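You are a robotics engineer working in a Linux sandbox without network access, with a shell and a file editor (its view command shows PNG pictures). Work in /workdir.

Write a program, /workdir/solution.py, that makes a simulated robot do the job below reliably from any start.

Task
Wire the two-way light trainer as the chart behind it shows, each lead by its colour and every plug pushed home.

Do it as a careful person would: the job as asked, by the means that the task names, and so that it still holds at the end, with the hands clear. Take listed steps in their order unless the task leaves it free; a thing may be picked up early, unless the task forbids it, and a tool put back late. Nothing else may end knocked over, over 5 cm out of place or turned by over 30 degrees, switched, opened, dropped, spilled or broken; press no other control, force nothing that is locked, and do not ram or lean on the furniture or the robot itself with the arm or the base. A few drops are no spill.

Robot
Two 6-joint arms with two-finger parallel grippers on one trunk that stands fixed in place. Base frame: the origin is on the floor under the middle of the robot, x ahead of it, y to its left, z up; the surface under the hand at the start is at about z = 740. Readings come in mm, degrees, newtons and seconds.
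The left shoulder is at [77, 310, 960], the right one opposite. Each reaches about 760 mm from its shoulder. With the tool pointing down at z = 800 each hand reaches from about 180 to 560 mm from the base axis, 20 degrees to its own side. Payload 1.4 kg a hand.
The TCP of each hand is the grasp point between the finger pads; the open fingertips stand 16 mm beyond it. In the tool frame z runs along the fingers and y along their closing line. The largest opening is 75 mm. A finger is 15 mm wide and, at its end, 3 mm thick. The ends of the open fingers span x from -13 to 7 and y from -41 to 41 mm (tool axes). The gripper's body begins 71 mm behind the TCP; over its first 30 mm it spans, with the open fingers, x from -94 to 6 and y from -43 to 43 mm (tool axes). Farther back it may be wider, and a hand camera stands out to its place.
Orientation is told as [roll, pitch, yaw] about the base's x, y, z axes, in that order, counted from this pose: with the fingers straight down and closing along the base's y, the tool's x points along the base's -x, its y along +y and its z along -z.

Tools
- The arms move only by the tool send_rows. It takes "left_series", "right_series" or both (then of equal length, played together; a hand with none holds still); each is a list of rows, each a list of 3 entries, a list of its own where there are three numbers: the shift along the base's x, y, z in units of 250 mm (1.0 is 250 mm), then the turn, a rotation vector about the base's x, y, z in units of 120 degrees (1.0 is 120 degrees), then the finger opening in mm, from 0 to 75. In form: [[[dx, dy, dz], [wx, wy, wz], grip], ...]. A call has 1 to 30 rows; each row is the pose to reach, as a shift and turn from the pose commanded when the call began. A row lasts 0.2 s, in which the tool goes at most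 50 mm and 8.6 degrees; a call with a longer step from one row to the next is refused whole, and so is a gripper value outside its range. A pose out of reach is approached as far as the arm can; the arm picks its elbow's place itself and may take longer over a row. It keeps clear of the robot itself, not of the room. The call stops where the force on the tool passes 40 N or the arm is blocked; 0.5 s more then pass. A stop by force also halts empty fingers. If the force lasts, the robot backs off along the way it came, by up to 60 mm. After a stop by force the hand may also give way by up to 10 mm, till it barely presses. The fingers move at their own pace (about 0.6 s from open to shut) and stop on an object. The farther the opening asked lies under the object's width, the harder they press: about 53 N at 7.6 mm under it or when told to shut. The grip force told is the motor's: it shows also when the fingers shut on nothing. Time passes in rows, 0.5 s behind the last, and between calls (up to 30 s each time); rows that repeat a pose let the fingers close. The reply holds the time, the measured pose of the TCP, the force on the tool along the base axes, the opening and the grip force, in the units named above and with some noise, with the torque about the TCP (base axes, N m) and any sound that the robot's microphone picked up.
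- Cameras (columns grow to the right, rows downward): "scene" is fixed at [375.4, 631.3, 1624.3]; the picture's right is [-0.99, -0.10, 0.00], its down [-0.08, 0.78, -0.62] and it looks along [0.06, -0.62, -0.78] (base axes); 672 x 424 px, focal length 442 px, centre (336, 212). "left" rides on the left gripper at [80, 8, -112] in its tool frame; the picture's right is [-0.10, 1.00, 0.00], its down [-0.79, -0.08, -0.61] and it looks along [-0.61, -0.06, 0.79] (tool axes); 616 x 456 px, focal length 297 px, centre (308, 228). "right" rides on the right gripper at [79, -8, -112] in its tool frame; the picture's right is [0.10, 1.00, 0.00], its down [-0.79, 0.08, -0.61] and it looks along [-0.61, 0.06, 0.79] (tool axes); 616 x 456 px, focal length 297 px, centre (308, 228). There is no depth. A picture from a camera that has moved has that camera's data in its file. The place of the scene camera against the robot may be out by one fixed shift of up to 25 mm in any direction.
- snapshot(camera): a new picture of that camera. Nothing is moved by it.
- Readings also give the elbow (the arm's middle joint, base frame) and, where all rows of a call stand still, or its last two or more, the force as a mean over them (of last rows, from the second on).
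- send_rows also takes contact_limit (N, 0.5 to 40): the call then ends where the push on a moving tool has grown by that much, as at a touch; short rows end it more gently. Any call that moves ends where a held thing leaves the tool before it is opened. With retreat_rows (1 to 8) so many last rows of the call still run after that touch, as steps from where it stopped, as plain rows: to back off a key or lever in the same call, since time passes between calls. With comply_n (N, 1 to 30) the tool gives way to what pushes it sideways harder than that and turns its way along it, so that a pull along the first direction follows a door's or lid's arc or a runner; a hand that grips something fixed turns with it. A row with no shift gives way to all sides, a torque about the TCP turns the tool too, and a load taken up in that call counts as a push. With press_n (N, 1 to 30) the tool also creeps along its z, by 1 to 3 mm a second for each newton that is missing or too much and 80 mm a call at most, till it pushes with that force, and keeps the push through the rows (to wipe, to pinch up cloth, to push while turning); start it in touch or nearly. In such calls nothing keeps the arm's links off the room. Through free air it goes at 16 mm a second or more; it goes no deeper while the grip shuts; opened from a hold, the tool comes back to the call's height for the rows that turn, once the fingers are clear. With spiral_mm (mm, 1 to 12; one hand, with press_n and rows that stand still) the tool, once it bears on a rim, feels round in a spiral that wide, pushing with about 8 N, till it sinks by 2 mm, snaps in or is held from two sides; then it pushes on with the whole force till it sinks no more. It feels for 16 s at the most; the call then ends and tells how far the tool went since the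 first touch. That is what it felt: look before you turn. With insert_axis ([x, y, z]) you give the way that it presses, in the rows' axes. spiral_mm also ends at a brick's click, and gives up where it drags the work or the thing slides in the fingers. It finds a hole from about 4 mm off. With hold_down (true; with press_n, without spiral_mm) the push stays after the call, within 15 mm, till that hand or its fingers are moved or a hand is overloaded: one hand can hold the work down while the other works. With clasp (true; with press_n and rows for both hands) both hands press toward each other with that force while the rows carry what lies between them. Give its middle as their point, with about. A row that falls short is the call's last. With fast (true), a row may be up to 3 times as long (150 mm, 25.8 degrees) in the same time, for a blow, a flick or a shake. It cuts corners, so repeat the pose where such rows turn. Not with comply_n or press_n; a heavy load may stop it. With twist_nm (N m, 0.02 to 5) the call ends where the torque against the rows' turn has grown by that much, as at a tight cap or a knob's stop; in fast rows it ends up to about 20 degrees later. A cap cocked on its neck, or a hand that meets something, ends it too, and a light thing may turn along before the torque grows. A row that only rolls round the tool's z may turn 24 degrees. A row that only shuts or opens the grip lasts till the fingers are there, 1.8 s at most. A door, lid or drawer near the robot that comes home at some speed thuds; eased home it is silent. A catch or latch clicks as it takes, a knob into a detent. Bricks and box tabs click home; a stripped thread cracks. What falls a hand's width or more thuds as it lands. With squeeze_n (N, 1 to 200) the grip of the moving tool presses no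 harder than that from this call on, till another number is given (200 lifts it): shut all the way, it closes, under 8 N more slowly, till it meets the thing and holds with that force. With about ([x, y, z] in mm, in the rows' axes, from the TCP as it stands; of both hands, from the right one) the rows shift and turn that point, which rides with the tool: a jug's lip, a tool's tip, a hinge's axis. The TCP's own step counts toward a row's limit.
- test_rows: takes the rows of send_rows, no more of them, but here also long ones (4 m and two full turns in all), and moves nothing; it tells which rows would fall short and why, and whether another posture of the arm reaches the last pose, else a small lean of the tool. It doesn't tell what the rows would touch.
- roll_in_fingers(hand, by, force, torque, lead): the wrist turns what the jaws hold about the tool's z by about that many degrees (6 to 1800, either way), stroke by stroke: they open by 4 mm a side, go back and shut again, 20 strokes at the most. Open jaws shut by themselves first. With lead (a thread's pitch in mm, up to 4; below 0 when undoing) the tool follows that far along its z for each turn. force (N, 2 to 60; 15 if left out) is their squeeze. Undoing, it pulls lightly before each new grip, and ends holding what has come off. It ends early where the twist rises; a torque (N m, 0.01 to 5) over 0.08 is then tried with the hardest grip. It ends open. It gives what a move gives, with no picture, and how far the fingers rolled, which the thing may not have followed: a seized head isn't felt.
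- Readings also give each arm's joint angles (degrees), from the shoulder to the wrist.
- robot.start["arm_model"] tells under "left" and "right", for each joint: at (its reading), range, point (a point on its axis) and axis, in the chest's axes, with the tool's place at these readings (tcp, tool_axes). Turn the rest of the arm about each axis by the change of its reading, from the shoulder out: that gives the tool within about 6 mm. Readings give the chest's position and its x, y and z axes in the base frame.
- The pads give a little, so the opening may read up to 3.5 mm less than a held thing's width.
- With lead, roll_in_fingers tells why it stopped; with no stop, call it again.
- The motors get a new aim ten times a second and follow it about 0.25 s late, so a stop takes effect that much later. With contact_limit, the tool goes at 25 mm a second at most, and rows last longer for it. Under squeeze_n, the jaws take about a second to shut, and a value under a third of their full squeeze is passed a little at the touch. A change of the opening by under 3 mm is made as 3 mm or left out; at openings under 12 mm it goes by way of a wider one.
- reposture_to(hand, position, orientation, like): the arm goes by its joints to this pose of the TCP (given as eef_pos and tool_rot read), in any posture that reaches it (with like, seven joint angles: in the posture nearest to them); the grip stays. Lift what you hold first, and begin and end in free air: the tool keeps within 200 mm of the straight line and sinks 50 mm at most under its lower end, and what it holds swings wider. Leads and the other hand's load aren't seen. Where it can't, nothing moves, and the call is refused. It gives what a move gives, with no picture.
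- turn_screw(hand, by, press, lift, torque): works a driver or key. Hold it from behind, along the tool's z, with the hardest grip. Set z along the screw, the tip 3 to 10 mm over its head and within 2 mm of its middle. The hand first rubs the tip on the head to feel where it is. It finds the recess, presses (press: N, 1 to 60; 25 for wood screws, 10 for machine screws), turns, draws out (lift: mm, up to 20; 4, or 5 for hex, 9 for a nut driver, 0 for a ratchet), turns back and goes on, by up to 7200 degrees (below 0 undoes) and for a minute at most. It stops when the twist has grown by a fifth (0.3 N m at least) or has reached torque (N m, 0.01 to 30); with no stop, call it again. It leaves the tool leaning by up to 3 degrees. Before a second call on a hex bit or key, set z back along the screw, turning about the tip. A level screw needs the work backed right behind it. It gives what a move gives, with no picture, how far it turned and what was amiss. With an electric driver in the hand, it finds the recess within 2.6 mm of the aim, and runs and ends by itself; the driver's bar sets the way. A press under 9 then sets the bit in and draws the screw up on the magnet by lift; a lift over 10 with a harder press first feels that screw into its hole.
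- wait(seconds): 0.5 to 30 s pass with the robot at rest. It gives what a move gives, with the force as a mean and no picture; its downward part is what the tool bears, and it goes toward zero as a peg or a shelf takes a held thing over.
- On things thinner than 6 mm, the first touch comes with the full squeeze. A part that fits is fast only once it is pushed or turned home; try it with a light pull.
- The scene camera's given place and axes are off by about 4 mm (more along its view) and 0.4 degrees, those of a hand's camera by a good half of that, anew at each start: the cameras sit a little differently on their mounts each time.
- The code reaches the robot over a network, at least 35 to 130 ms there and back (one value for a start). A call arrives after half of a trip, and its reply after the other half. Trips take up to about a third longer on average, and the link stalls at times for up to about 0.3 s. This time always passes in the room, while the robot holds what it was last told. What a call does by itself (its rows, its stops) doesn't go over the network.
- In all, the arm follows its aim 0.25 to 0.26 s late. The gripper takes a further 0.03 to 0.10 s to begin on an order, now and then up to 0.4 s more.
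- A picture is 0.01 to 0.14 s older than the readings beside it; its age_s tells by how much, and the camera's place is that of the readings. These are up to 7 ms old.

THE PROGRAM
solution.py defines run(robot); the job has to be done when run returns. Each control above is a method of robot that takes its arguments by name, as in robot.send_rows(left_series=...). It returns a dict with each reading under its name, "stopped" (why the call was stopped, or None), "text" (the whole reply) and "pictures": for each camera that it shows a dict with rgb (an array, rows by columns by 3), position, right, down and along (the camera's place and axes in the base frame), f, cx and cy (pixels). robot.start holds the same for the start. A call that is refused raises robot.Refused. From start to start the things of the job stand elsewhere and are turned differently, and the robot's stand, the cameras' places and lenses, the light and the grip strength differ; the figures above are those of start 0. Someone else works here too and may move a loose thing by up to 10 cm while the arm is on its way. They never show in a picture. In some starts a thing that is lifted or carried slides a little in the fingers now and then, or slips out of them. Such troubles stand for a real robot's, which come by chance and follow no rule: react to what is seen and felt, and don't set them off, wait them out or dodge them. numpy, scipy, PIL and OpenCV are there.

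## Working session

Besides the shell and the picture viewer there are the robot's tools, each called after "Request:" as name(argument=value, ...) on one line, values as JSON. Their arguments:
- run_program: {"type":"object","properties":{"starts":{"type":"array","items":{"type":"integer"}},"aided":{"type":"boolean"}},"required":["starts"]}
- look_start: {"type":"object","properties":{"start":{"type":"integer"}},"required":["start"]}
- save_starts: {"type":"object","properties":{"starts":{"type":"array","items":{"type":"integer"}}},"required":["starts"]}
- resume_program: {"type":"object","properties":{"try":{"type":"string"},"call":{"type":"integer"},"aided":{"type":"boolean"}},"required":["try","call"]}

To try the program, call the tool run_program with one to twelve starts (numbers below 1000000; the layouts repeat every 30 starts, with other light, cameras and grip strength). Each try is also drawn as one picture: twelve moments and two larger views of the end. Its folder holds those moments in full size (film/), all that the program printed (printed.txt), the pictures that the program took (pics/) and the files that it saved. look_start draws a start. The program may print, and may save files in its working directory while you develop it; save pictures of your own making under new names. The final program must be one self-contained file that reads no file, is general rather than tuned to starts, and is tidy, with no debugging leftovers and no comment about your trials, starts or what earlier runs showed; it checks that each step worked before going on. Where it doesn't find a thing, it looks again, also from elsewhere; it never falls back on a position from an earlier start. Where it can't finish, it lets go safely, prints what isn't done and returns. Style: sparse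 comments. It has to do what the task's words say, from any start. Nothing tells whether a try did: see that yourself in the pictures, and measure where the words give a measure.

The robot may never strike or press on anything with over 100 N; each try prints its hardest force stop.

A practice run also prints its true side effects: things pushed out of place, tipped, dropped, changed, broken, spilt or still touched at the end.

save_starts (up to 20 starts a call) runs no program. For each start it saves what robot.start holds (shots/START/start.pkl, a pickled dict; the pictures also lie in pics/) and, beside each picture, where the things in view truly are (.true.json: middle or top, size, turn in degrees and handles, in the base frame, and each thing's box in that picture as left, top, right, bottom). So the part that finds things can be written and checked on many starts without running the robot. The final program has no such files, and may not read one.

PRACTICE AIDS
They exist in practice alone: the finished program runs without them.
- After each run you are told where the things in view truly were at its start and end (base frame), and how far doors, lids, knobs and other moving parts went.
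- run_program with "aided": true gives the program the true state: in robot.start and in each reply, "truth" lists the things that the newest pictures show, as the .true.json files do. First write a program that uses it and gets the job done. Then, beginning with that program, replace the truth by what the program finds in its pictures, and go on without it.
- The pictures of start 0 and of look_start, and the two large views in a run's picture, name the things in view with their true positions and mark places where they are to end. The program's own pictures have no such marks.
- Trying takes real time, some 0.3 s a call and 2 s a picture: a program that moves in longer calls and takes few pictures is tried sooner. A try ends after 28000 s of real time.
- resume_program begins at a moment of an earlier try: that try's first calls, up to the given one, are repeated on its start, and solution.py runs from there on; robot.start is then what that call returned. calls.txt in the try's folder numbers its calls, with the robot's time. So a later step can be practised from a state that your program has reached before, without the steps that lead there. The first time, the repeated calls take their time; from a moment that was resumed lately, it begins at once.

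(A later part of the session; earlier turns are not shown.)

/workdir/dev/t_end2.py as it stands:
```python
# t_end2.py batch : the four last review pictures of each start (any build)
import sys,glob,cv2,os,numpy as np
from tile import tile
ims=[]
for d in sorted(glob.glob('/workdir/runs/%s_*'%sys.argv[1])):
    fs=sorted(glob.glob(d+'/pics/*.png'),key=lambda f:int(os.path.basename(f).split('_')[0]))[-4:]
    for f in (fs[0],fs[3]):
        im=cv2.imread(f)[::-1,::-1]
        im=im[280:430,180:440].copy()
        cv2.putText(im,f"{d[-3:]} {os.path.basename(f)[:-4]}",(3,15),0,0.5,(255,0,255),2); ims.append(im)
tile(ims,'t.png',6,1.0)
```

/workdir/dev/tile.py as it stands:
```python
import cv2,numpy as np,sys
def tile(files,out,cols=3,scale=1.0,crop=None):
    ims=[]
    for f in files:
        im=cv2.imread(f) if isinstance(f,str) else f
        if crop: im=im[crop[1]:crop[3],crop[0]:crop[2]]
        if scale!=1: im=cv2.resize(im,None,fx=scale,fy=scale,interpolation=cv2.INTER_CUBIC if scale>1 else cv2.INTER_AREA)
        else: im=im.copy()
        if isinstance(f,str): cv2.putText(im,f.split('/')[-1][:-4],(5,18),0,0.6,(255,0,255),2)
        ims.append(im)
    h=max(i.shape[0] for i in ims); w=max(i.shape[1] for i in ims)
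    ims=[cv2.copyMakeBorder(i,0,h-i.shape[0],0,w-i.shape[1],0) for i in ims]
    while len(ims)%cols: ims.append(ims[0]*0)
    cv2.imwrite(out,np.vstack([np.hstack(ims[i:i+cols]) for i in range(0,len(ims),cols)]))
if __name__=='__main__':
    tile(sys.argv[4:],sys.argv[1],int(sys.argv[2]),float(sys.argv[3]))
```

Request:
run_program(starts=[346,347,348,349,350,351,352,353,354,355,356,357])

```text
start 346: the program ran to its end; ended at 984 s after 602 calls; force stops 0; side effects: none; picture: runs/055_start346/film.png
truly, at the start (base frame, mm): brown patch lead middle [517.0, 364.0, 743.0]; brown plug middle [565.0, 270.0, 746.0], turned -166.0 degrees; brown plug middle [521.0, 259.0, 746.0], turned -166.0 degrees; black patch lead middle [553.0, -526.0, 743.0]; black plug middle [569.0, -422.0, 746.0], turned -21.0 degrees; black plug middle [611.0, -438.0, 746.0], turned -21.0 degrees; grey patch lead middle [408.0, 299.0, 743.0]; grey plug middle [405.0, 193.0, 746.0], turned 166.0 degrees; grey plug middle [361.0, 205.0, 746.0], turned 166.0 degrees; orange patch lead middle [460.0, -500.0, 743.0]; orange plug middle [412.0, -406.0, 746.0], turned 15.0 degrees; orange plug middle [456.0, -395.0, 746.0], turned 15.0 degrees; blue patch lead middle [380.0, -362.0, 742.0]; blue plug middle [384.0, -208.0, 746.0], turned -10.0 degrees; blue plug middle [429.0, -216.0, 746.0], turned -10.0 degrees; green patch lead middle [320.0, 172.0, 741.0]
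truly, at the end (base frame, mm): brown patch lead middle [363.0, 56.0, 762.0]; brown plug middle [463.0, 83.0, 780.0], turned -90.0 degrees; brown plug middle [463.0, 29.0, 780.0], turned -90.0 degrees; black patch lead middle [369.0, -47.0, 767.0]; black plug middle [463.0, -97.0, 780.0], turned -90.0 degrees; black plug middle [463.0, -7.0, 780.0], turned 108.0 degrees; grey patch lead middle [373.0, -85.0, 761.0]; grey plug middle [463.0, -133.0, 780.0], turned -90.0 degrees; grey plug middle [463.0, -43.0, 780.0], turned -90.0 degrees; orange patch lead middle [388.0, -154.0, 768.0]; orange plug middle [463.0, -223.0, 780.0], turned 89.0 degrees; orange plug middle [463.0, -169.0, 780.0], turned -90.0 degrees; blue patch lead middle [377.0, -96.0, 763.0]; blue plug middle [463.0, 119.0, 780.0], turned -90.0 degrees; blue plug middle [463.0, -259.0, 780.0], turned -90.0 degrees; green patch lead middle [356.0, -69.0, 758.0]
All plugs are home.

start 347: the program ran to its end; ended at 1574 s after 1005 calls; force stops 0; side effects: none; picture: runs/055_start347/film.png
truly, at the start (base frame, mm): brown patch lead middle [743.0, -177.0, 743.0]; brown plug middle [691.0, -269.0, 746.0], turned 138.0 degrees; brown plug middle [657.0, -238.0, 746.0], turned 138.0 degrees; black patch lead middle [151.0, -754.0, 743.0]; black plug middle [211.0, -667.0, 746.0], turned -48.0 degrees; black plug middle [242.0, -702.0, 746.0], turned -48.0 degrees; grey patch lead middle [623.0, -79.0, 743.0]; grey plug middle [627.0, -185.0, 746.0], turned 169.0 degrees; grey plug middle [581.0, -176.0, 746.0], turned 169.0 degrees; orange patch lead middle [82.0, -694.0, 743.0]; orange plug middle [148.0, -613.0, 746.0], turned -52.0 degrees; orange plug middle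 [177.0, -649.0, 746.0], turned -52.0 degrees; blue patch lead middle [175.0, -515.0, 742.0]; blue plug middle [271.0, -393.0, 746.0], turned -47.0 degrees; blue plug middle [302.0, -426.0, 746.0], turned -47.0 degrees; green patch lead middle [622.0, -143.0, 745.0]
truly, at the end (base frame, mm): brown patch lead middle [410.0, -255.0, 762.0]; brown plug middle [454.0, -342.0, 780.0], turned -135.0 degrees; brown plug middle [492.0, -304.0, 780.0], turned -108.0 degrees; black patch lead middle [326.0, -337.0, 767.0]; black plug middle [365.0, -431.0, 780.0], turned 45.0 degrees; black plug middle [428.0, -368.0, 780.0], turned -135.0 degrees; grey patch lead middle [331.0, -413.0, 766.0]; grey plug middle [403.0, -393.0, 780.0], turned 45.0 degrees; grey plug middle [339.0, -457.0, 780.0], turned -135.0 degrees; orange patch lead middle [223.0, -432.0, 761.0]; orange plug middle [314.0, -482.0, 780.0], turned -135.0 degrees; orange plug middle [276.0, -520.0, 780.0], turned -136.0 degrees; blue patch lead middle [325.0, -336.0, 755.0]; blue plug middle [517.0, -278.0, 780.0], turned -135.0 degrees; blue plug middle [250.0, -546.0, 780.0], turned -135.0 degrees; green patch lead middle [353.0, -369.0, 750.0]
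All plugs are home.

start 348: the program ran to its end; ended at 1000 s after 612 calls; force stops 0; side effects: none; picture: runs/055_start348/film.png
truly, at the start (base frame, mm): brown patch lead middle [580.0, 295.0, 743.0]; black patch lead middle [594.0, -558.0, 743.0]; black plug middle [557.0, -459.0, 746.0], turned 8.0 degrees; black plug middle [602.0, -453.0, 746.0], turned 8.0 degrees; grey patch lead middle [448.0, 291.0, 743.0]; grey plug middle [503.0, 200.0, 746.0], turned -161.0 degrees; grey plug middle [459.0, 186.0, 746.0], turned -161.0 degrees; orange patch lead middle [430.0, -493.0, 743.0]; orange plug middle [462.0, -393.0, 746.0], turned -30.0 degrees; orange plug middle [502.0, -416.0, 746.0], turned -30.0 degrees; blue patch lead middle [390.0, -304.0, 742.0]; blue plug middle [454.0, -163.0, 746.0], turned -33.0 degrees; blue plug middle [493.0, -188.0, 746.0], turned -33.0 degrees; green patch lead middle [484.0, 206.0, 744.0]; green plug middle [486.0, 35.0, 746.0], turned 162.0 degrees; green plug middle [442.0, 49.0, 746.0], turned 162.0 degrees
truly, at the end (base frame, mm): brown patch lead middle [413.0, 6.0, 762.0]; brown plug middle [513.0, 33.0, 780.0], turned -90.0 degrees; brown plug middle [513.0, -21.0, 780.0], turned -90.0 degrees; black patch lead middle [418.0, -105.0, 770.0]; black plug middle [513.0, -147.0, 780.0], turned -5.0 degrees; black plug middle [513.0, -57.0, 780.0], turned -91.0 degrees; grey patch lead middle [420.0, -134.0, 764.0]; grey plug middle [513.0, -183.0, 780.0], turned -90.0 degrees; grey plug middle [513.0, -93.0, 780.0], turned -66.0 degrees; orange patch lead middle [413.0, -245.0, 761.0]; orange plug middle [513.0, -219.0, 780.0], turned -90.0 degrees; orange plug middle [513.0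, -273.0, 780.0], turned -90.0 degrees; blue patch lead middle [411.0, -122.0, 755.0]; blue plug middle [513.0, 69.0, 780.0], turned -90.0 degrees; blue plug middle [513.0, -309.0, 780.0], turned -90.0 degrees; green patch lead middle [407.0, -113.0, 756.0]
All plugs are home.

start 349: the program ran to its end; ended at 1224 s after 769 calls; force stops 0; side effects: none; picture: runs/055_start349/film.png
truly, at the start (base frame, mm): brown patch lead middle [560.0, 381.0, 743.0]; brown plug middle [559.0, 275.0, 746.0], turned 167.0 degrees; brown plug middle [514.0, 286.0, 746.0], turned 167.0 degrees; black patch lead middle [627.0, -461.0, 743.0]; black plug middle [554.0, -384.0, 746.0], turned 31.0 degrees; black plug middle [594.0, -361.0, 746.0], turned 31.0 degrees; grey patch lead middle [392.0, 329.0, 743.0]; grey plug middle [411.0, 225.0, 746.0], turned 178.0 degrees; grey plug middle [365.0, 227.0, 746.0], turned 178.0 degrees; orange patch lead middle [428.0, -478.0, 743.0]; orange plug middle [420.0, -373.0, 746.0], turned -8.0 degrees; orange plug middle [466.0, -379.0, 746.0], turned -8.0 degrees; blue patch lead middle [340.0, -258.0, 742.0]; blue plug middle [367.0, -106.0, 746.0], turned -18.0 degrees; blue plug middle [410.0, -120.0, 746.0], turned -18.0 degrees; green patch lead middle [362.0, 282.0, 743.0]
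truly, at the end (base frame, mm): brown patch lead middle [363.0, 59.0, 770.0]; brown plug middle [463.0, 29.0, 780.0], turned -90.0 degrees; brown plug middle [463.0, 83.0, 780.0], turned 90.0 degrees; black patch lead middle [366.0, -49.0, 775.0]; black plug middle [463.0, -97.0, 780.0], turned -90.0 degrees; black plug middle [463.0, -7.0, 780.0], turned -128.0 degrees; grey patch lead middle [364.0, -87.0, 761.0]; grey plug middle [463.0, -133.0, 780.0], turned 90.0 degrees; grey plug middle [463.0, -43.0, 780.0], turned 90.0 degrees; orange patch lead middle [366.0, -198.0, 765.0]; orange plug middle [463.0, -223.0, 780.0], turned -42.0 degrees; orange plug middle [463.0, -169.0, 780.0], turned -90.0 degrees; blue patch lead middle [365.0, -73.0, 757.0]; blue plug middle [463.0, 119.0, 780.0], turned -90.0 degrees; blue plug middle [463.0, -259.0, 780.0], turned -90.0 degrees; green patch lead middle [395.0, -72.0, 767.0]
All plugs are home.

start 350: the program ran to its end; ended at 972 s after 601 calls; force stops 0; side effects: none; picture: runs/055_start350/film.png
truly, at the start (base frame, mm): brown patch lead middle [582.0, 314.0, 743.0]; black patch lead middle [573.0, -537.0, 743.0]; black plug middle [572.0, -431.0, 746.0], turned -12.0 degrees; black plug middle [617.0, -441.0, 746.0], turned -12.0 degrees; grey patch lead middle [375.0, 250.0, 743.0]; grey plug middle [401.0, 147.0, 746.0], turned -178.0 degrees; grey plug middle [355.0, 146.0, 746.0], turned -178.0 degrees; orange patch lead middle [433.0, -538.0, 743.0]; orange plug middle [436.0, -433.0, 746.0], turned -14.0 degrees; orange plug middle [480.0, -444.0, 746.0], turned -14.0 degrees; blue patch lead middle [393.0, -360.0, 742.0]; blue plug middle [388.0, -205.0, 746.0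], turned -6.0 degrees; blue plug middle [433.0, -210.0, 746.0], turned -6.0 degrees; green patch lead middle [381.0, 151.0, 743.0]; green plug middle [436.0, -8.0, 746.0], turned -168.0 degrees; green plug middle [391.0, -17.0, 746.0], turned -168.0 degrees
truly, at the end (base frame, mm): brown patch lead middle [362.0, 5.0, 764.0]; brown plug middle [463.0, 33.0, 780.0], turned -90.0 degrees; brown plug middle [463.0, -21.0, 780.0], turned -90.0 degrees; black patch lead middle [363.0, -102.0, 765.0]; black plug middle [463.0, -57.0, 780.0], turned -90.0 degrees; black plug middle [463.0, -147.0, 780.0], turned -90.0 degrees; grey patch lead middle [369.0, -141.0, 766.0]; grey plug middle [463.0, -183.0, 780.0], turned 169.0 degrees; grey plug middle [463.0, -93.0, 780.0], turned -90.0 degrees; orange patch lead middle [365.0, -249.0, 768.0]; orange plug middle [463.0, -273.0, 780.0], turned -67.0 degrees; orange plug middle [463.0, -219.0, 780.0], turned -90.0 degrees; blue patch lead middle [355.0, -122.0, 757.0]; blue plug middle [463.0, 69.0, 780.0], turned -90.0 degrees; blue plug middle [463.0, -309.0, 780.0], turned -90.0 degrees; green patch lead middle [352.0, -118.0, 755.0]
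All plugs are home.

start 351: the program ran to its end; ended at 909 s after 556 calls; force stops 0; side effects: none; picture: runs/055_start351/film.png
truly, at the start (base frame, mm): brown patch lead middle [491.0, 463.0, 743.0]; brown plug middle [557.0, 380.0, 746.0], turned -157.0 degrees; brown plug middle [514.0, 360.0, 746.0], turned -153.0 degrees; black patch lead middle [553.0, -420.0, 743.0]; black plug middle [516.0, -321.0, 746.0], turned 7.0 degrees; black plug middle [562.0, -315.0, 746.0], turned 7.0 degrees; grey patch lead middle [453.0, 490.0, 744.0]; grey plug middle [459.0, 386.0, 746.0], turned 167.0 degrees; grey plug middle [412.0, 391.0, 746.0], turned 169.0 degrees; orange patch lead middle [432.0, -369.0, 743.0]; orange plug middle [411.0, -266.0, 746.0], turned -1.0 degrees; orange plug middle [457.0, -267.0, 746.0], turned -1.0 degrees; blue patch lead middle [391.0, -173.0, 742.0]; blue plug middle [354.0, -40.0, 746.0], turned 31.0 degrees; blue plug middle [393.0, -16.0, 746.0], turned 31.0 degrees; green patch lead middle [387.0, 222.0, 742.0]
truly, at the end (base frame, mm): brown patch lead middle [363.0, 156.0, 761.0]; brown plug middle [463.0, 183.0, 780.0], turned -90.0 degrees; brown plug middle [463.0, 129.0, 780.0], turned -90.0 degrees; black patch lead middle [363.0, 49.0, 765.0]; black plug middle [463.0, 93.0, 780.0], turned -90.0 degrees; black plug middle [463.0, 3.0, 780.0], turned -90.0 degrees; grey patch lead middle [362.0, 12.0, 766.0]; grey plug middle [463.0, 57.0, 780.0], turned -90.0 degrees; grey plug middle [463.0, -33.0, 780.0], turned -90.0 degrees; orange patch lead middle [366.0, -81.0, 761.0]; orange plug middle [463.0, -69.0, 780.0], turned -90.0 degrees; orange plug middle [463.0, -123.0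, 780.0], turned -90.0 degrees; blue patch lead middle [357.0, 28.0, 757.0]; blue plug middle [462.0, 219.0, 780.0], turned -90.0 degrees; blue plug middle [463.0, -159.0, 780.0], turned -90.0 degrees; green patch lead middle [364.0, 29.0, 759.0]
All plugs are home.

start 352: the program ran to its end; ended at 1080 s after 681 calls; force stops 0; side effects: none; picture: runs/055_start352/film.png
truly, at the start (base frame, mm): brown patch lead middle [565.0, 339.0, 743.0]; brown plug middle [630.0, 256.0, 746.0], turned -155.0 degrees; brown plug middle [589.0, 236.0, 746.0], turned -155.0 degrees; black patch lead middle [610.0, -543.0, 743.0]; black plug middle [574.0, -444.0, 746.0], turned 7.0 degrees; black plug middle [619.0, -438.0, 746.0], turned 7.0 degrees; grey patch lead middle [454.0, 267.0, 744.0]; grey plug middle [524.0, 181.0, 746.0], turned -153.0 degrees; grey plug middle [480.0, 171.0, 746.0], turned -148.0 degrees; orange patch lead middle [485.0, -545.0, 743.0]; orange plug middle [488.0, -440.0, 746.0], turned -14.0 degrees; orange plug middle [532.0, -451.0, 746.0], turned -14.0 degrees; blue patch lead middle [446.0, -436.0, 742.0]; blue plug middle [409.0, -298.0, 746.0], turned 25.0 degrees; blue plug middle [451.0, -278.0, 746.0], turned 25.0 degrees; green patch lead middle [414.0, 209.0, 743.0]
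truly, at the end (base frame, mm): brown patch lead middle [412.0, 3.0, 766.0]; brown plug middle [513.0, 33.0, 780.0], turned -90.0 degrees; brown plug middle [513.0, -21.0, 780.0], turned -90.0 degrees; black patch lead middle [417.0, -99.0, 774.0]; black plug middle [513.0, -147.0, 780.0], turned -90.0 degrees; black plug middle [513.0, -57.0, 780.0], turned 105.0 degrees; grey patch lead middle [425.0, -139.0, 763.0]; grey plug middle [513.0, -183.0, 780.0], turned -122.0 degrees; grey plug middle [513.0, -93.0, 780.0], turned -90.0 degrees; orange patch lead middle [426.0, -220.0, 770.0]; orange plug middle [513.0, -273.0, 780.0], turned 90.0 degrees; orange plug middle [513.0, -219.0, 780.0], turned -90.0 degrees; blue patch lead middle [417.0, -121.0, 758.0]; blue plug middle [513.0, 69.0, 780.0], turned -89.0 degrees; blue plug middle [513.0, -309.0, 780.0], turned -91.0 degrees; green patch lead middle [415.0, -118.0, 759.0]
All plugs are home.

start 353: the program ran to its end; ended at 1063 s after 618 calls; force stops 0; side effects: none; picture: runs/055_start353/film.png
truly, at the start (base frame, mm): brown patch lead middle [533.0, 374.0, 743.0]; brown plug middle [557.0, 271.0, 746.0], turned -180.0 degrees; brown plug middle [511.0, 270.0, 746.0], turned -180.0 degrees; black patch lead middle [590.0, -499.0, 743.0]; black plug middle [609.0, -395.0, 746.0], turned -23.0 degrees; black plug middle [651.0, -413.0, 746.0], turned -23.0 degrees; grey patch lead middle [447.0, 295.0, 743.0]; grey plug middle [451.0, 190.0, 746.0], turned 169.0 degrees; grey plug middle [406.0, 198.0, 746.0], turned 169.0 degrees; orange patch lead middle [491.0, -477.0, 743.0]; orange plug middle [457.0, -377.0, 746.0], turned 7.0 degrees; orange plug middle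 [503.0, -372.0, 746.0], turned 7.0 degrees; blue patch lead middle [385.0, -456.0, 742.0]; blue plug middle [406.0, -302.0, 746.0], turned -16.0 degrees; blue plug middle [450.0, -315.0, 746.0], turned -16.0 degrees; green patch lead middle [311.0, 190.0, 741.0]
truly, at the end (base frame, mm): brown patch lead middle [363.0, 55.0, 761.0]; brown plug middle [463.0, 83.0, 780.0], turned -90.0 degrees; brown plug middle [463.0, 29.0, 780.0], turned -90.0 degrees; black patch lead middle [363.0, -51.0, 763.0]; black plug middle [463.0, -7.0, 780.0], turned -90.0 degrees; black plug middle [463.0, -97.0, 780.0], turned -90.0 degrees; grey patch lead middle [369.0, -92.0, 767.0]; grey plug middle [463.0, -133.0, 780.0], turned 66.0 degrees; grey plug middle [463.0, -43.0, 780.0], turned -90.0 degrees; orange patch lead middle [366.0, -198.0, 767.0]; orange plug middle [463.0, -223.0, 780.0], turned 39.0 degrees; orange plug middle [463.0, -169.0, 780.0], turned -90.0 degrees; blue patch lead middle [356.0, -69.0, 756.0]; blue plug middle [463.0, 119.0, 780.0], turned -90.0 degrees; blue plug middle [463.0, -259.0, 780.0], turned -90.0 degrees; green patch lead middle [359.0, -70.0, 758.0]
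All plugs are home.

start 354: the program ran to its end; ended at 976 s after 577 calls; force stops 1, the hardest at 40 N; side effects: none; picture: runs/055_start354/film.png
truly, at the start (base frame, mm): brown patch lead middle [607.0, 471.0, 743.0]; brown plug middle [634.0, 369.0, 746.0], turned -178.0 degrees; brown plug middle [588.0, 367.0, 746.0], turned -178.0 degrees; black patch lead middle [534.0, -421.0, 743.0]; black plug middle [508.0, -319.0, 746.0], turned 1.0 degrees; black plug middle [554.0, -318.0, 746.0], turned 1.0 degrees; grey patch lead middle [527.0, 454.0, 743.0]; grey plug middle [520.0, 348.0, 746.0], turned 164.0 degrees; grey plug middle [476.0, 361.0, 746.0], turned 164.0 degrees; orange patch lead middle [460.0, -304.0, 743.0]; orange plug middle [411.0, -220.0, 746.0], turned 26.0 degrees; orange plug middle [421.0, -206.0, 746.0], turned 37.0 degrees; blue patch lead middle [362.0, -161.0, 742.0]; blue plug middle [339.0, -8.0, 746.0], turned 0.0 degrees; blue plug middle [385.0, -8.0, 746.0], turned 0.0 degrees; green patch lead middle [390.0, 369.0, 742.0]
truly, at the end (base frame, mm): brown patch lead middle [363.0, 156.0, 762.0]; brown plug middle [463.0, 183.0, 780.0], turned -90.0 degrees; brown plug middle [463.0, 129.0, 780.0], turned -90.0 degrees; black patch lead middle [369.0, 43.0, 766.0]; black plug middle [463.0, 3.0, 780.0], turned 112.0 degrees; black plug middle [463.0, 93.0, 780.0], turned -90.0 degrees; grey patch lead middle [361.0, 13.0, 772.0]; grey plug middle [463.0, 57.0, 780.0], turned -90.0 degrees; grey plug middle [463.0, -33.0, 780.0], turned -90.0 degrees; orange patch lead middle [365.0, -84.0, 762.0]; orange plug middle [463.0, -69.0, 780.0], turned -90.0 degrees; orange plug middle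 [463.0, -123.0, 780.0], turned -90.0 degrees; blue patch lead middle [360.0, 32.0, 756.0]; blue plug middle [463.0, 219.0, 780.0], turned -89.0 degrees; blue plug middle [463.0, -159.0, 780.0], turned -90.0 degrees; green patch lead middle [355.0, 31.0, 756.0]
All plugs are home.

start 355: the program ran to its end; ended at 1090 s after 654 calls; force stops 0; side effects: none; picture: runs/055_start355/film.png
truly, at the start (base frame, mm): brown patch lead middle [569.0, 538.0, 743.0]; brown plug middle [563.0, 432.0, 746.0], turned 164.0 degrees; brown plug middle [519.0, 445.0, 746.0], turned 164.0 degrees; black patch lead middle [707.0, -227.0, 743.0]; black plug middle [647.0, -140.0, 746.0], turned 22.0 degrees; black plug middle [690.0, -123.0, 746.0], turned 22.0 degrees; grey patch lead middle [397.0, 546.0, 743.0]; grey plug middle [453.0, 456.0, 746.0], turned -161.0 degrees; grey plug middle [409.0, 441.0, 746.0], turned -161.0 degrees; orange patch lead middle [516.0, -274.0, 743.0]; orange plug middle [489.0, -172.0, 746.0], turned 2.0 degrees; orange plug middle [535.0, -170.0, 746.0], turned 2.0 degrees; blue patch lead middle [338.0, -95.0, 742.0]; blue plug middle [349.0, 59.0, 746.0], turned -13.0 degrees; blue plug middle [394.0, 49.0, 746.0], turned -13.0 degrees; green patch lead middle [430.0, 343.0, 744.0]
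truly, at the end (base frame, mm): brown patch lead middle [363.0, 256.0, 762.0]; brown plug middle [463.0, 283.0, 780.0], turned -90.0 degrees; brown plug middle [463.0, 229.0, 780.0], turned -90.0 degrees; black patch lead middle [369.0, 153.0, 768.0]; black plug middle [463.0, 103.0, 780.0], turned -90.0 degrees; black plug middle [463.0, 193.0, 780.0], turned -97.0 degrees; grey patch lead middle [363.0, 113.0, 762.0]; grey plug middle [463.0, 157.0, 780.0], turned -90.0 degrees; grey plug middle [463.0, 67.0, 780.0], turned -90.0 degrees; orange patch lead middle [363.0, 5.0, 762.0]; orange plug middle [463.0, 31.0, 780.0], turned -90.0 degrees; orange plug middle [463.0, -23.0, 780.0], turned -90.0 degrees; blue patch lead middle [356.0, 131.0, 756.0]; blue plug middle [463.0, 319.0, 780.0], turned -90.0 degrees; blue plug middle [463.0, -59.0, 780.0], turned -90.0 degrees; green patch lead middle [352.0, 125.0, 756.0]
All plugs are home.

start 356: the program ran to its end; ended at 1004 s after 651 calls; force stops 0; side effects: none; picture: runs/055_start356/film.png
truly, at the start (base frame, mm): brown patch lead middle [576.0, 328.0, 744.0]; brown plug middle [629.0, 233.0, 746.0], turned -162.0 degrees; brown plug middle [587.0, 227.0, 746.0], turned -159.0 degrees; black patch lead middle [574.0, -563.0, 743.0]; black plug middle [603.0, -461.0, 746.0], turned -29.0 degrees; black plug middle [644.0, -483.0, 746.0], turned -29.0 degrees; grey patch lead middle [527.0, 284.0, 744.0]; grey plug middle [519.0, 179.0, 746.0], turned 162.0 degrees; grey plug middle [475.0, 193.0, 746.0], turned 162.0 degrees; orange patch lead middle [504.0, -441.0, 743.0]; orange plug middle [462.0, -347.0, 746.0], turned 17.0 degrees; orange plug middle [506.0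, -334.0, 746.0], turned 17.0 degrees; blue patch lead middle [450.0, -361.0, 742.0]; blue plug middle [431.0, -208.0, 746.0], turned -2.0 degrees; blue plug middle [477.0, -209.0, 746.0], turned -2.0 degrees; green patch lead middle [401.0, 254.0, 742.0]
truly, at the end (base frame, mm): brown patch lead middle [413.0, 6.0, 762.0]; brown plug middle [513.0, 33.0, 780.0], turned -90.0 degrees; brown plug middle [513.0, -21.0, 780.0], turned -90.0 degrees; black patch lead middle [413.0, -99.0, 764.0]; black plug middle [513.0, -57.0, 780.0], turned -90.0 degrees; black plug middle [513.0, -147.0, 780.0], turned -90.0 degrees; grey patch lead middle [412.0, -140.0, 766.0]; grey plug middle [513.0, -93.0, 780.0], turned -90.0 degrees; grey plug middle [513.0, -183.0, 780.0], turned -90.0 degrees; orange patch lead middle [427.0, -232.0, 763.0]; orange plug middle [513.0, -273.0, 780.0], turned -90.0 degrees; orange plug middle [513.0, -219.0, 780.0], turned 93.0 degrees; blue patch lead middle [404.0, -121.0, 761.0]; blue plug middle [513.0, 69.0, 780.0], turned -90.0 degrees; blue plug middle [513.0, -309.0, 780.0], turned -90.0 degrees; green patch lead middle [412.0, -115.0, 756.0]
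All plugs are home.

start 357: the program ran to its end; ended at 1091 s after 659 calls; force stops 0; side effects: none; picture: runs/055_start357/film.png
truly, at the start (base frame, mm): brown patch lead middle [677.0, 391.0, 743.0]; brown plug middle [704.0, 288.0, 746.0], turned -178.0 degrees; brown plug middle [658.0, 287.0, 746.0], turned -178.0 degrees; black patch lead middle [707.0, -405.0, 743.0]; black plug middle [644.0, -320.0, 746.0], turned 24.0 degrees; black plug middle [686.0, -301.0, 746.0], turned 24.0 degrees; grey patch lead middle [428.0, 378.0, 743.0]; grey plug middle [504.0, 304.0, 746.0], turned -147.0 degrees; grey plug middle [465.0, 279.0, 746.0], turned -147.0 degrees; orange patch lead middle [543.0, -451.0, 743.0]; orange plug middle [467.0, -380.0, 746.0], turned 34.0 degrees; orange plug middle [505.0, -353.0, 746.0], turned 35.0 degrees; blue patch lead middle [392.0, -253.0, 742.0]; blue plug middle [388.0, -98.0, 746.0], turned -7.0 degrees; blue plug middle [434.0, -103.0, 746.0], turned -7.0 degrees; green patch lead middle [396.0, 220.0, 742.0]
truly, at the end (base frame, mm): brown patch lead middle [413.0, 106.0, 762.0]; brown plug middle [513.0, 133.0, 780.0], turned -90.0 degrees; brown plug middle [513.0, 79.0, 780.0], turned -90.0 degrees; black patch lead middle [413.0, -1.0, 763.0]; black plug middle [513.0, 43.0, 780.0], turned -90.0 degrees; black plug middle [513.0, -47.0, 780.0], turned -90.0 degrees; grey patch lead middle [414.0, -38.0, 760.0]; grey plug middle [513.0, 7.0, 780.0], turned -90.0 degrees; grey plug middle [513.0, -83.0, 780.0], turned -90.0 degrees; orange patch lead middle [413.0, -149.0, 770.0]; orange plug middle [513.0, -173.0, 780.0], turned 90.0 degrees; orange plug middle [513.0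, -119.0, 780.0], turned -90.0 degrees; blue patch lead middle [411.0, -22.0, 759.0]; blue plug middle [513.0, 169.0, 780.0], turned -90.0 degrees; blue plug middle [513.0, -209.0, 780.0], turned -90.0 degrees; green patch lead middle [409.0, -13.0, 760.0]
All plugs are home.
```

```bash
cd /workdir/dev; cmp ../solution.py ../runs/055_start357/solution.py && echo "same file as tested"; grep -c "DBG\|dbg\|pickle\|truth" ../solution.py; python3 t_end2.py 055; python3 - <<'E'
import glob,cv2
from tile import tile
ims=[]
for d in sorted(glob.glob('/workdir/runs/055_*')):
    im=cv2.imread(sorted(glob.glob(d+'/film/*.png'))[-1]); im=cv2.resize(im,(420,265))
    cv2.putText(im,d[-3:],(3,20),0,0.7,(255,0,255),2); ims.append(im)
tile(ims,'t2.png',4,1.0)
E
```

```text
same file as tested
0
```

View /workdir/dev/t.png

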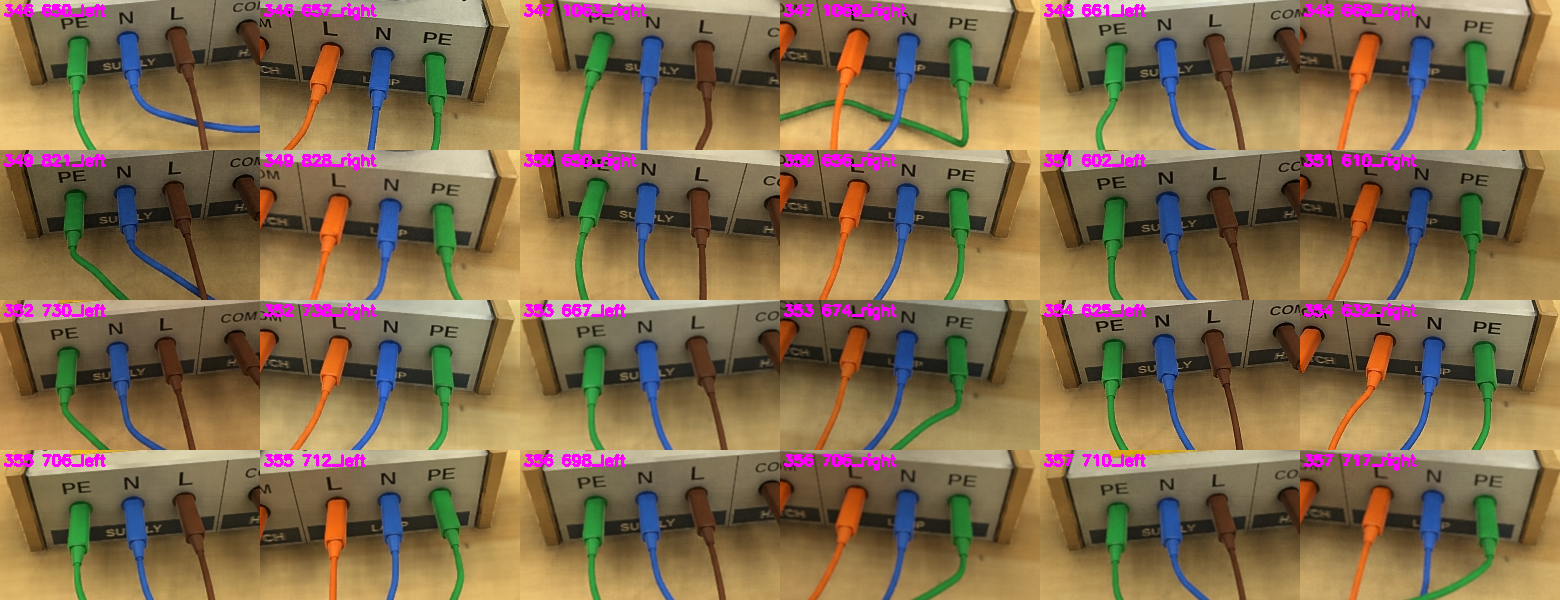

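View /workdir/dev/t2.png

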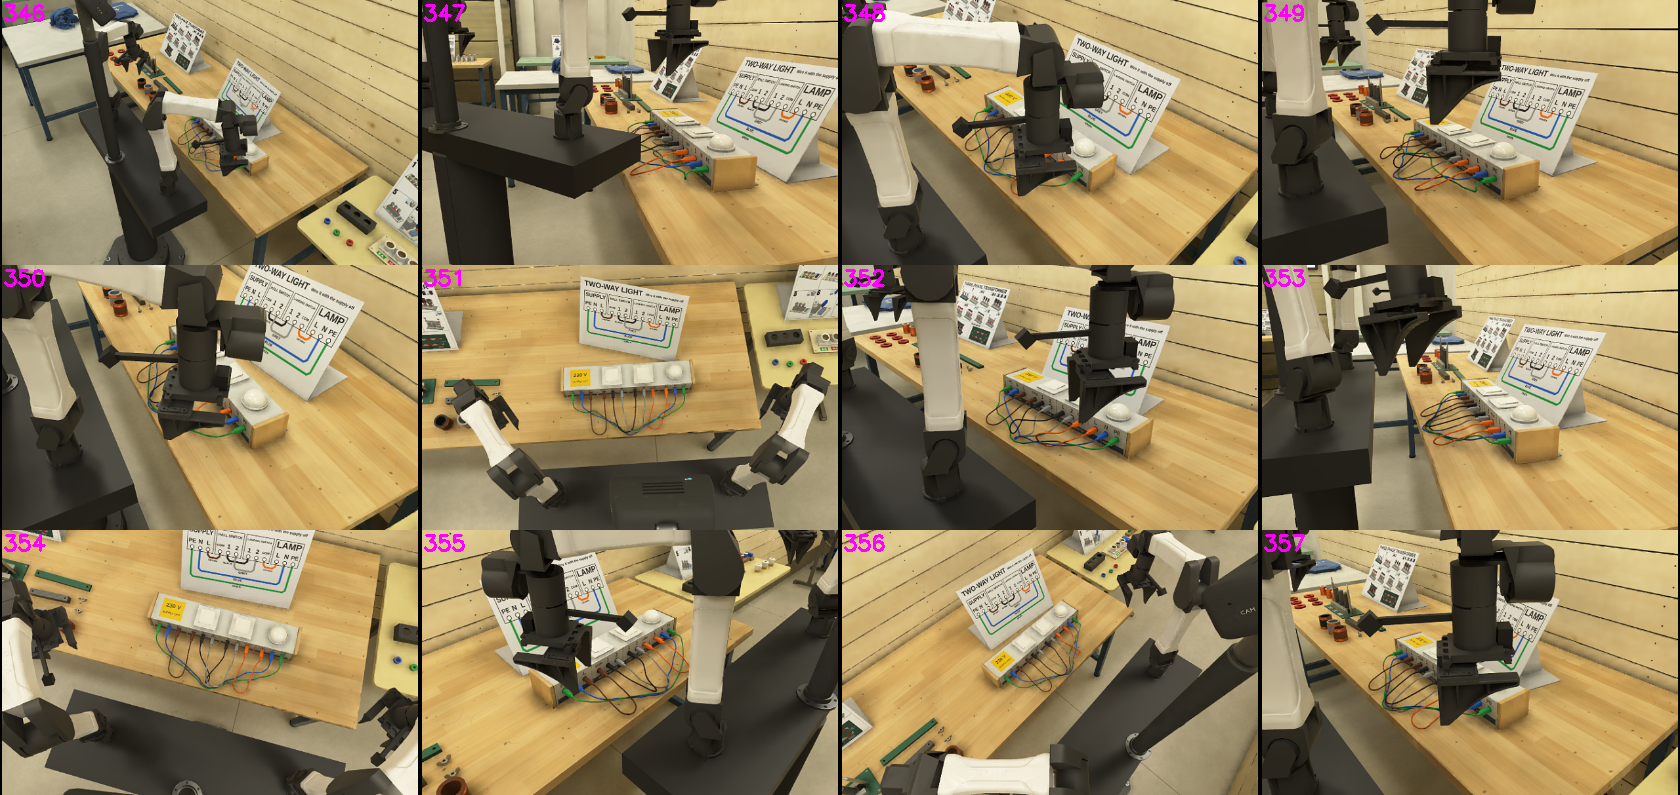

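Request:
run_program(starts=[362,366,375,389])

```text
start 362: the program ran to its end; ended at 1464 s after 905 calls; force stops 0; side effects: none; picture: runs/056_start362/film.png
truly, at the start (base frame, mm): brown patch lead middle [714.0, 418.0, 743.0]; brown plug middle [721.0, 313.0, 746.0], turned 171.0 degrees; brown plug middle [676.0, 320.0, 746.0], turned 171.0 degrees; black patch lead middle [665.0, -444.0, 743.0]; black plug middle [659.0, -338.0, 746.0], turned -9.0 degrees; black plug middle [704.0, -346.0, 746.0], turned -9.0 degrees; grey patch lead middle [457.0, 354.0, 743.0]; grey plug middle [499.0, 257.0, 746.0], turned -169.0 degrees; grey plug middle [454.0, 248.0, 746.0], turned -169.0 degrees; orange patch lead middle [536.0, -492.0, 743.0]; orange plug middle [489.0, -397.0, 746.0], turned 14.0 degrees; orange plug middle [533.0, -386.0, 746.0], turned 14.0 degrees; blue patch lead middle [425.0, -364.0, 742.0]; blue plug middle [369.0, -220.0, 746.0], turned 13.0 degrees; blue plug middle [414.0, -210.0, 746.0], turned 13.0 degrees; green patch lead middle [364.0, 319.0, 742.0]
truly, at the end (base frame, mm): brown patch lead middle [412.0, 105.0, 763.0]; brown plug middle [513.0, 133.0, 780.0], turned -90.0 degrees; brown plug middle [513.0, 79.0, 780.0], turned -90.0 degrees; black patch lead middle [414.0, 4.0, 761.0]; black plug middle [513.0, 43.0, 780.0], turned -90.0 degrees; black plug middle [513.0, -47.0, 780.0], turned -90.0 degrees; grey patch lead middle [415.0, -47.0, 765.0]; grey plug middle [513.0, 7.0, 780.0], turned -90.0 degrees; grey plug middle [513.0, -83.0, 780.0], turned -90.0 degrees; orange patch lead middle [416.0, -150.0, 766.0]; orange plug middle [513.0, -173.0, 780.0], turned -123.0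 degrees; orange plug middle [513.0, -119.0, 780.0], turned -90.0 degrees; blue patch lead middle [410.0, -14.0, 756.0]; blue plug middle [513.0, 169.0, 780.0], turned -90.0 degrees; blue plug middle [513.0, -209.0, 780.0], turned -90.0 degrees; green patch lead middle [414.0, -18.0, 759.0]
All plugs are home.

start 366: the program ran to its end; ended at 1480 s after 859 calls; force stops 3, the hardest at 47 N; side effects: none; picture: runs/056_start366/film.png
truly, at the start (base frame, mm): brown patch lead middle [586.0, 376.0, 743.0]; black patch lead middle [674.0, -492.0, 743.0]; black plug middle [621.0, -400.0, 746.0], turned 17.0 degrees; black plug middle [665.0, -387.0, 746.0], turned 17.0 degrees; grey patch lead middle [397.0, 302.0, 744.0]; grey plug middle [428.0, 203.0, 746.0], turned -149.0 degrees; orange patch lead middle [435.0, -395.0, 743.0]; orange plug middle [413.0, -292.0, 746.0], turned 0.0 degrees; orange plug middle [459.0, -292.0, 746.0], turned 0.0 degrees; blue patch lead middle [383.0, -283.0, 742.0]; blue plug middle [396.0, -131.0, 746.0], turned -10.0 degrees; blue plug middle [442.0, -139.0, 746.0], turned -10.0 degrees; green patch lead middle [428.0, 226.0, 742.0]; green plug middle [423.0, 55.0, 746.0], turned 170.0 degrees; green plug middle [378.0, 65.0, 746.0], turned 169.0 degrees
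truly, at the end (base frame, mm): brown patch lead middle [363.0, 55.0, 762.0]; brown plug middle [463.0, 83.0, 780.0], turned -90.0 degrees; brown plug middle [463.0, 29.0, 780.0], turned -90.0 degrees; black patch lead middle [367.0, -47.0, 770.0]; black plug middle [463.0, -97.0, 780.0], turned -90.0 degrees; black plug middle [463.0, -7.0, 780.0], turned 74.0 degrees; grey patch lead middle [365.0, -89.0, 757.0]; grey plug middle [463.0, -43.0, 780.0], turned -90.0 degrees; grey plug middle [463.0, -133.0, 780.0], turned -90.0 degrees; orange patch lead middle [395.0, -150.0, 767.0]; orange plug middle [463.0, -223.0, 780.0], turned -91.0 degrees; orange plug middle [463.0, -169.0, 780.0], turned -72.0 degrees; blue patch lead middle [378.0, -87.0, 769.0]; blue plug middle [463.0, 119.0, 780.0], turned -129.0 degrees; blue plug middle [463.0, -259.0, 780.0], turned -90.0 degrees; green patch lead middle [362.0, -72.0, 765.0]
All plugs are home.

start 375: the program ran to its end; ended at 1122 s after 695 calls; force stops 1, the hardest at 49 N; side effects: none; picture: runs/056_start375/film.png
truly, at the start (base frame, mm): brown patch lead middle [614.0, 423.0, 744.0]; brown plug middle [684.0, 344.0, 746.0], turned -151.0 degrees; brown plug middle [644.0, 322.0, 746.0], turned -152.0 degrees; black patch lead middle [618.0, -432.0, 743.0]; black plug middle [574.0, -336.0, 746.0], turned 12.0 degrees; black plug middle [619.0, -327.0, 746.0], turned 12.0 degrees; grey patch lead middle [514.0, 359.0, 743.0]; grey plug middle [509.0, 254.0, 746.0], turned 162.0 degrees; grey plug middle [464.0, 265.0, 746.0], turned 166.0 degrees; orange patch lead middle [538.0, -489.0, 743.0]; orange plug middle [487.0, -396.0, 746.0], turned 16.0 degrees; orange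 plug middle [531.0, -383.0, 746.0], turned 16.0 degrees; blue patch lead middle [419.0, -331.0, 742.0]; blue plug middle [417.0, -176.0, 746.0], turned -8.0 degrees; blue plug middle [462.0, -182.0, 746.0], turned -8.0 degrees; green patch lead middle [519.0, 328.0, 743.0]
truly, at the end (base frame, mm): brown patch lead middle [416.0, 114.0, 768.0]; brown plug middle [513.0, 79.0, 780.0], turned -90.0 degrees; brown plug middle [513.0, 133.0, 780.0], turned -90.0 degrees; black patch lead middle [416.0, 6.0, 776.0]; black plug middle [513.0, -47.0, 780.0], turned 129.0 degrees; black plug middle [513.0, 43.0, 780.0], turned -90.0 degrees; grey patch lead middle [416.0, -34.0, 758.0]; grey plug middle [513.0, 7.0, 780.0], turned -90.0 degrees; grey plug middle [513.0, -83.0, 780.0], turned -90.0 degrees; orange patch lead middle [417.0, -150.0, 764.0]; orange plug middle [513.0, -173.0, 780.0], turned -108.0 degrees; orange plug middle [513.0, -119.0, 780.0], turned -90.0 degrees; blue patch lead middle [411.0, -25.0, 755.0]; blue plug middle [513.0, 169.0, 780.0], turned -90.0 degrees; blue plug middle [513.0, -209.0, 780.0], turned -90.0 degrees; green patch lead middle [425.0, -23.0, 769.0]
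All plugs are home.

start 389: the program ran to its end; ended at 1143 s after 727 calls; force stops 0; side effects: none; picture: runs/056_start389/film.png
truly, at the start (base frame, mm): brown patch lead middle [542.0, 493.0, 743.0]; brown plug middle [548.0, 388.0, 746.0], turned 170.0 degrees; brown plug middle [502.0, 396.0, 746.0], turned 170.0 degrees; black patch lead middle [526.0, -435.0, 743.0]; black plug middle [525.0, -329.0, 746.0], turned -13.0 degrees; black plug middle [570.0, -339.0, 746.0], turned -13.0 degrees; grey patch lead middle [334.0, 388.0, 744.0]; grey plug middle [363.0, 281.0, 746.0], turned -178.0 degrees; grey plug middle [294.0, 290.0, 746.0], turned 175.0 degrees; orange patch lead middle [393.0, -324.0, 744.0]; orange plug middle [370.0, -226.0, 746.0], turned -4.0 degrees; orange plug middle [416.0, -218.0, 746.0], turned -2.0 degrees; blue patch lead middle [404.0, -313.0, 742.0]; blue plug middle [382.0, -159.0, 746.0], turned 1.0 degrees; blue plug middle [432.0, -161.0, 746.0], turned -1.0 degrees; green patch lead middle [310.0, 264.0, 742.0]
truly, at the end (base frame, mm): brown patch lead middle [365.0, 157.0, 768.0]; brown plug middle [463.0, 129.0, 780.0], turned -90.0 degrees; brown plug middle [463.0, 183.0, 780.0], turned -20.0 degrees; black patch lead middle [368.0, 52.0, 770.0]; black plug middle [463.0, 3.0, 780.0], turned -90.0 degrees; black plug middle [463.0, 93.0, 780.0], turned -172.0 degrees; grey patch lead middle [368.0, 8.0, 770.0]; grey plug middle [463.0, -33.0, 780.0], turned 151.0 degrees; grey plug middle [463.0, 57.0, 780.0], turned -90.0 degrees; orange patch lead middle [364.0, -94.0, 759.0]; orange plug middle [463.0, -69.0, 780.0], turned -90.0 degrees; orange plug middle [463.0, -123.0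, 780.0], turned -90.0 degrees; blue patch lead middle [365.0, 32.0, 758.0]; blue plug middle [463.0, 219.0, 780.0], turned -90.0 degrees; blue plug middle [463.0, -159.0, 780.0], turned -90.0 degrees; green patch lead middle [359.0, 34.0, 755.0]
All plugs are home.
```

```bash
cd /workdir/dev && cmp ../solution.py ../runs/056_start389/solution.py && echo "same file as tested"; sed -i "s/'t.png',6/'t.png',4/" t_end2.py && python3 t_end2.py 056
```

```text
same file as tested
```

View /workdir/dev/t.png

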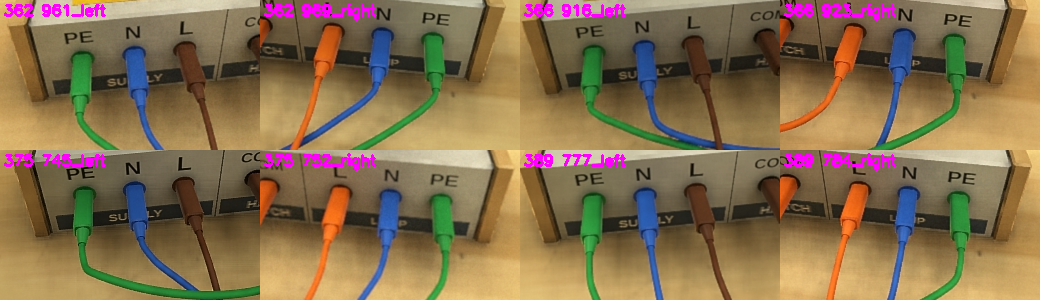

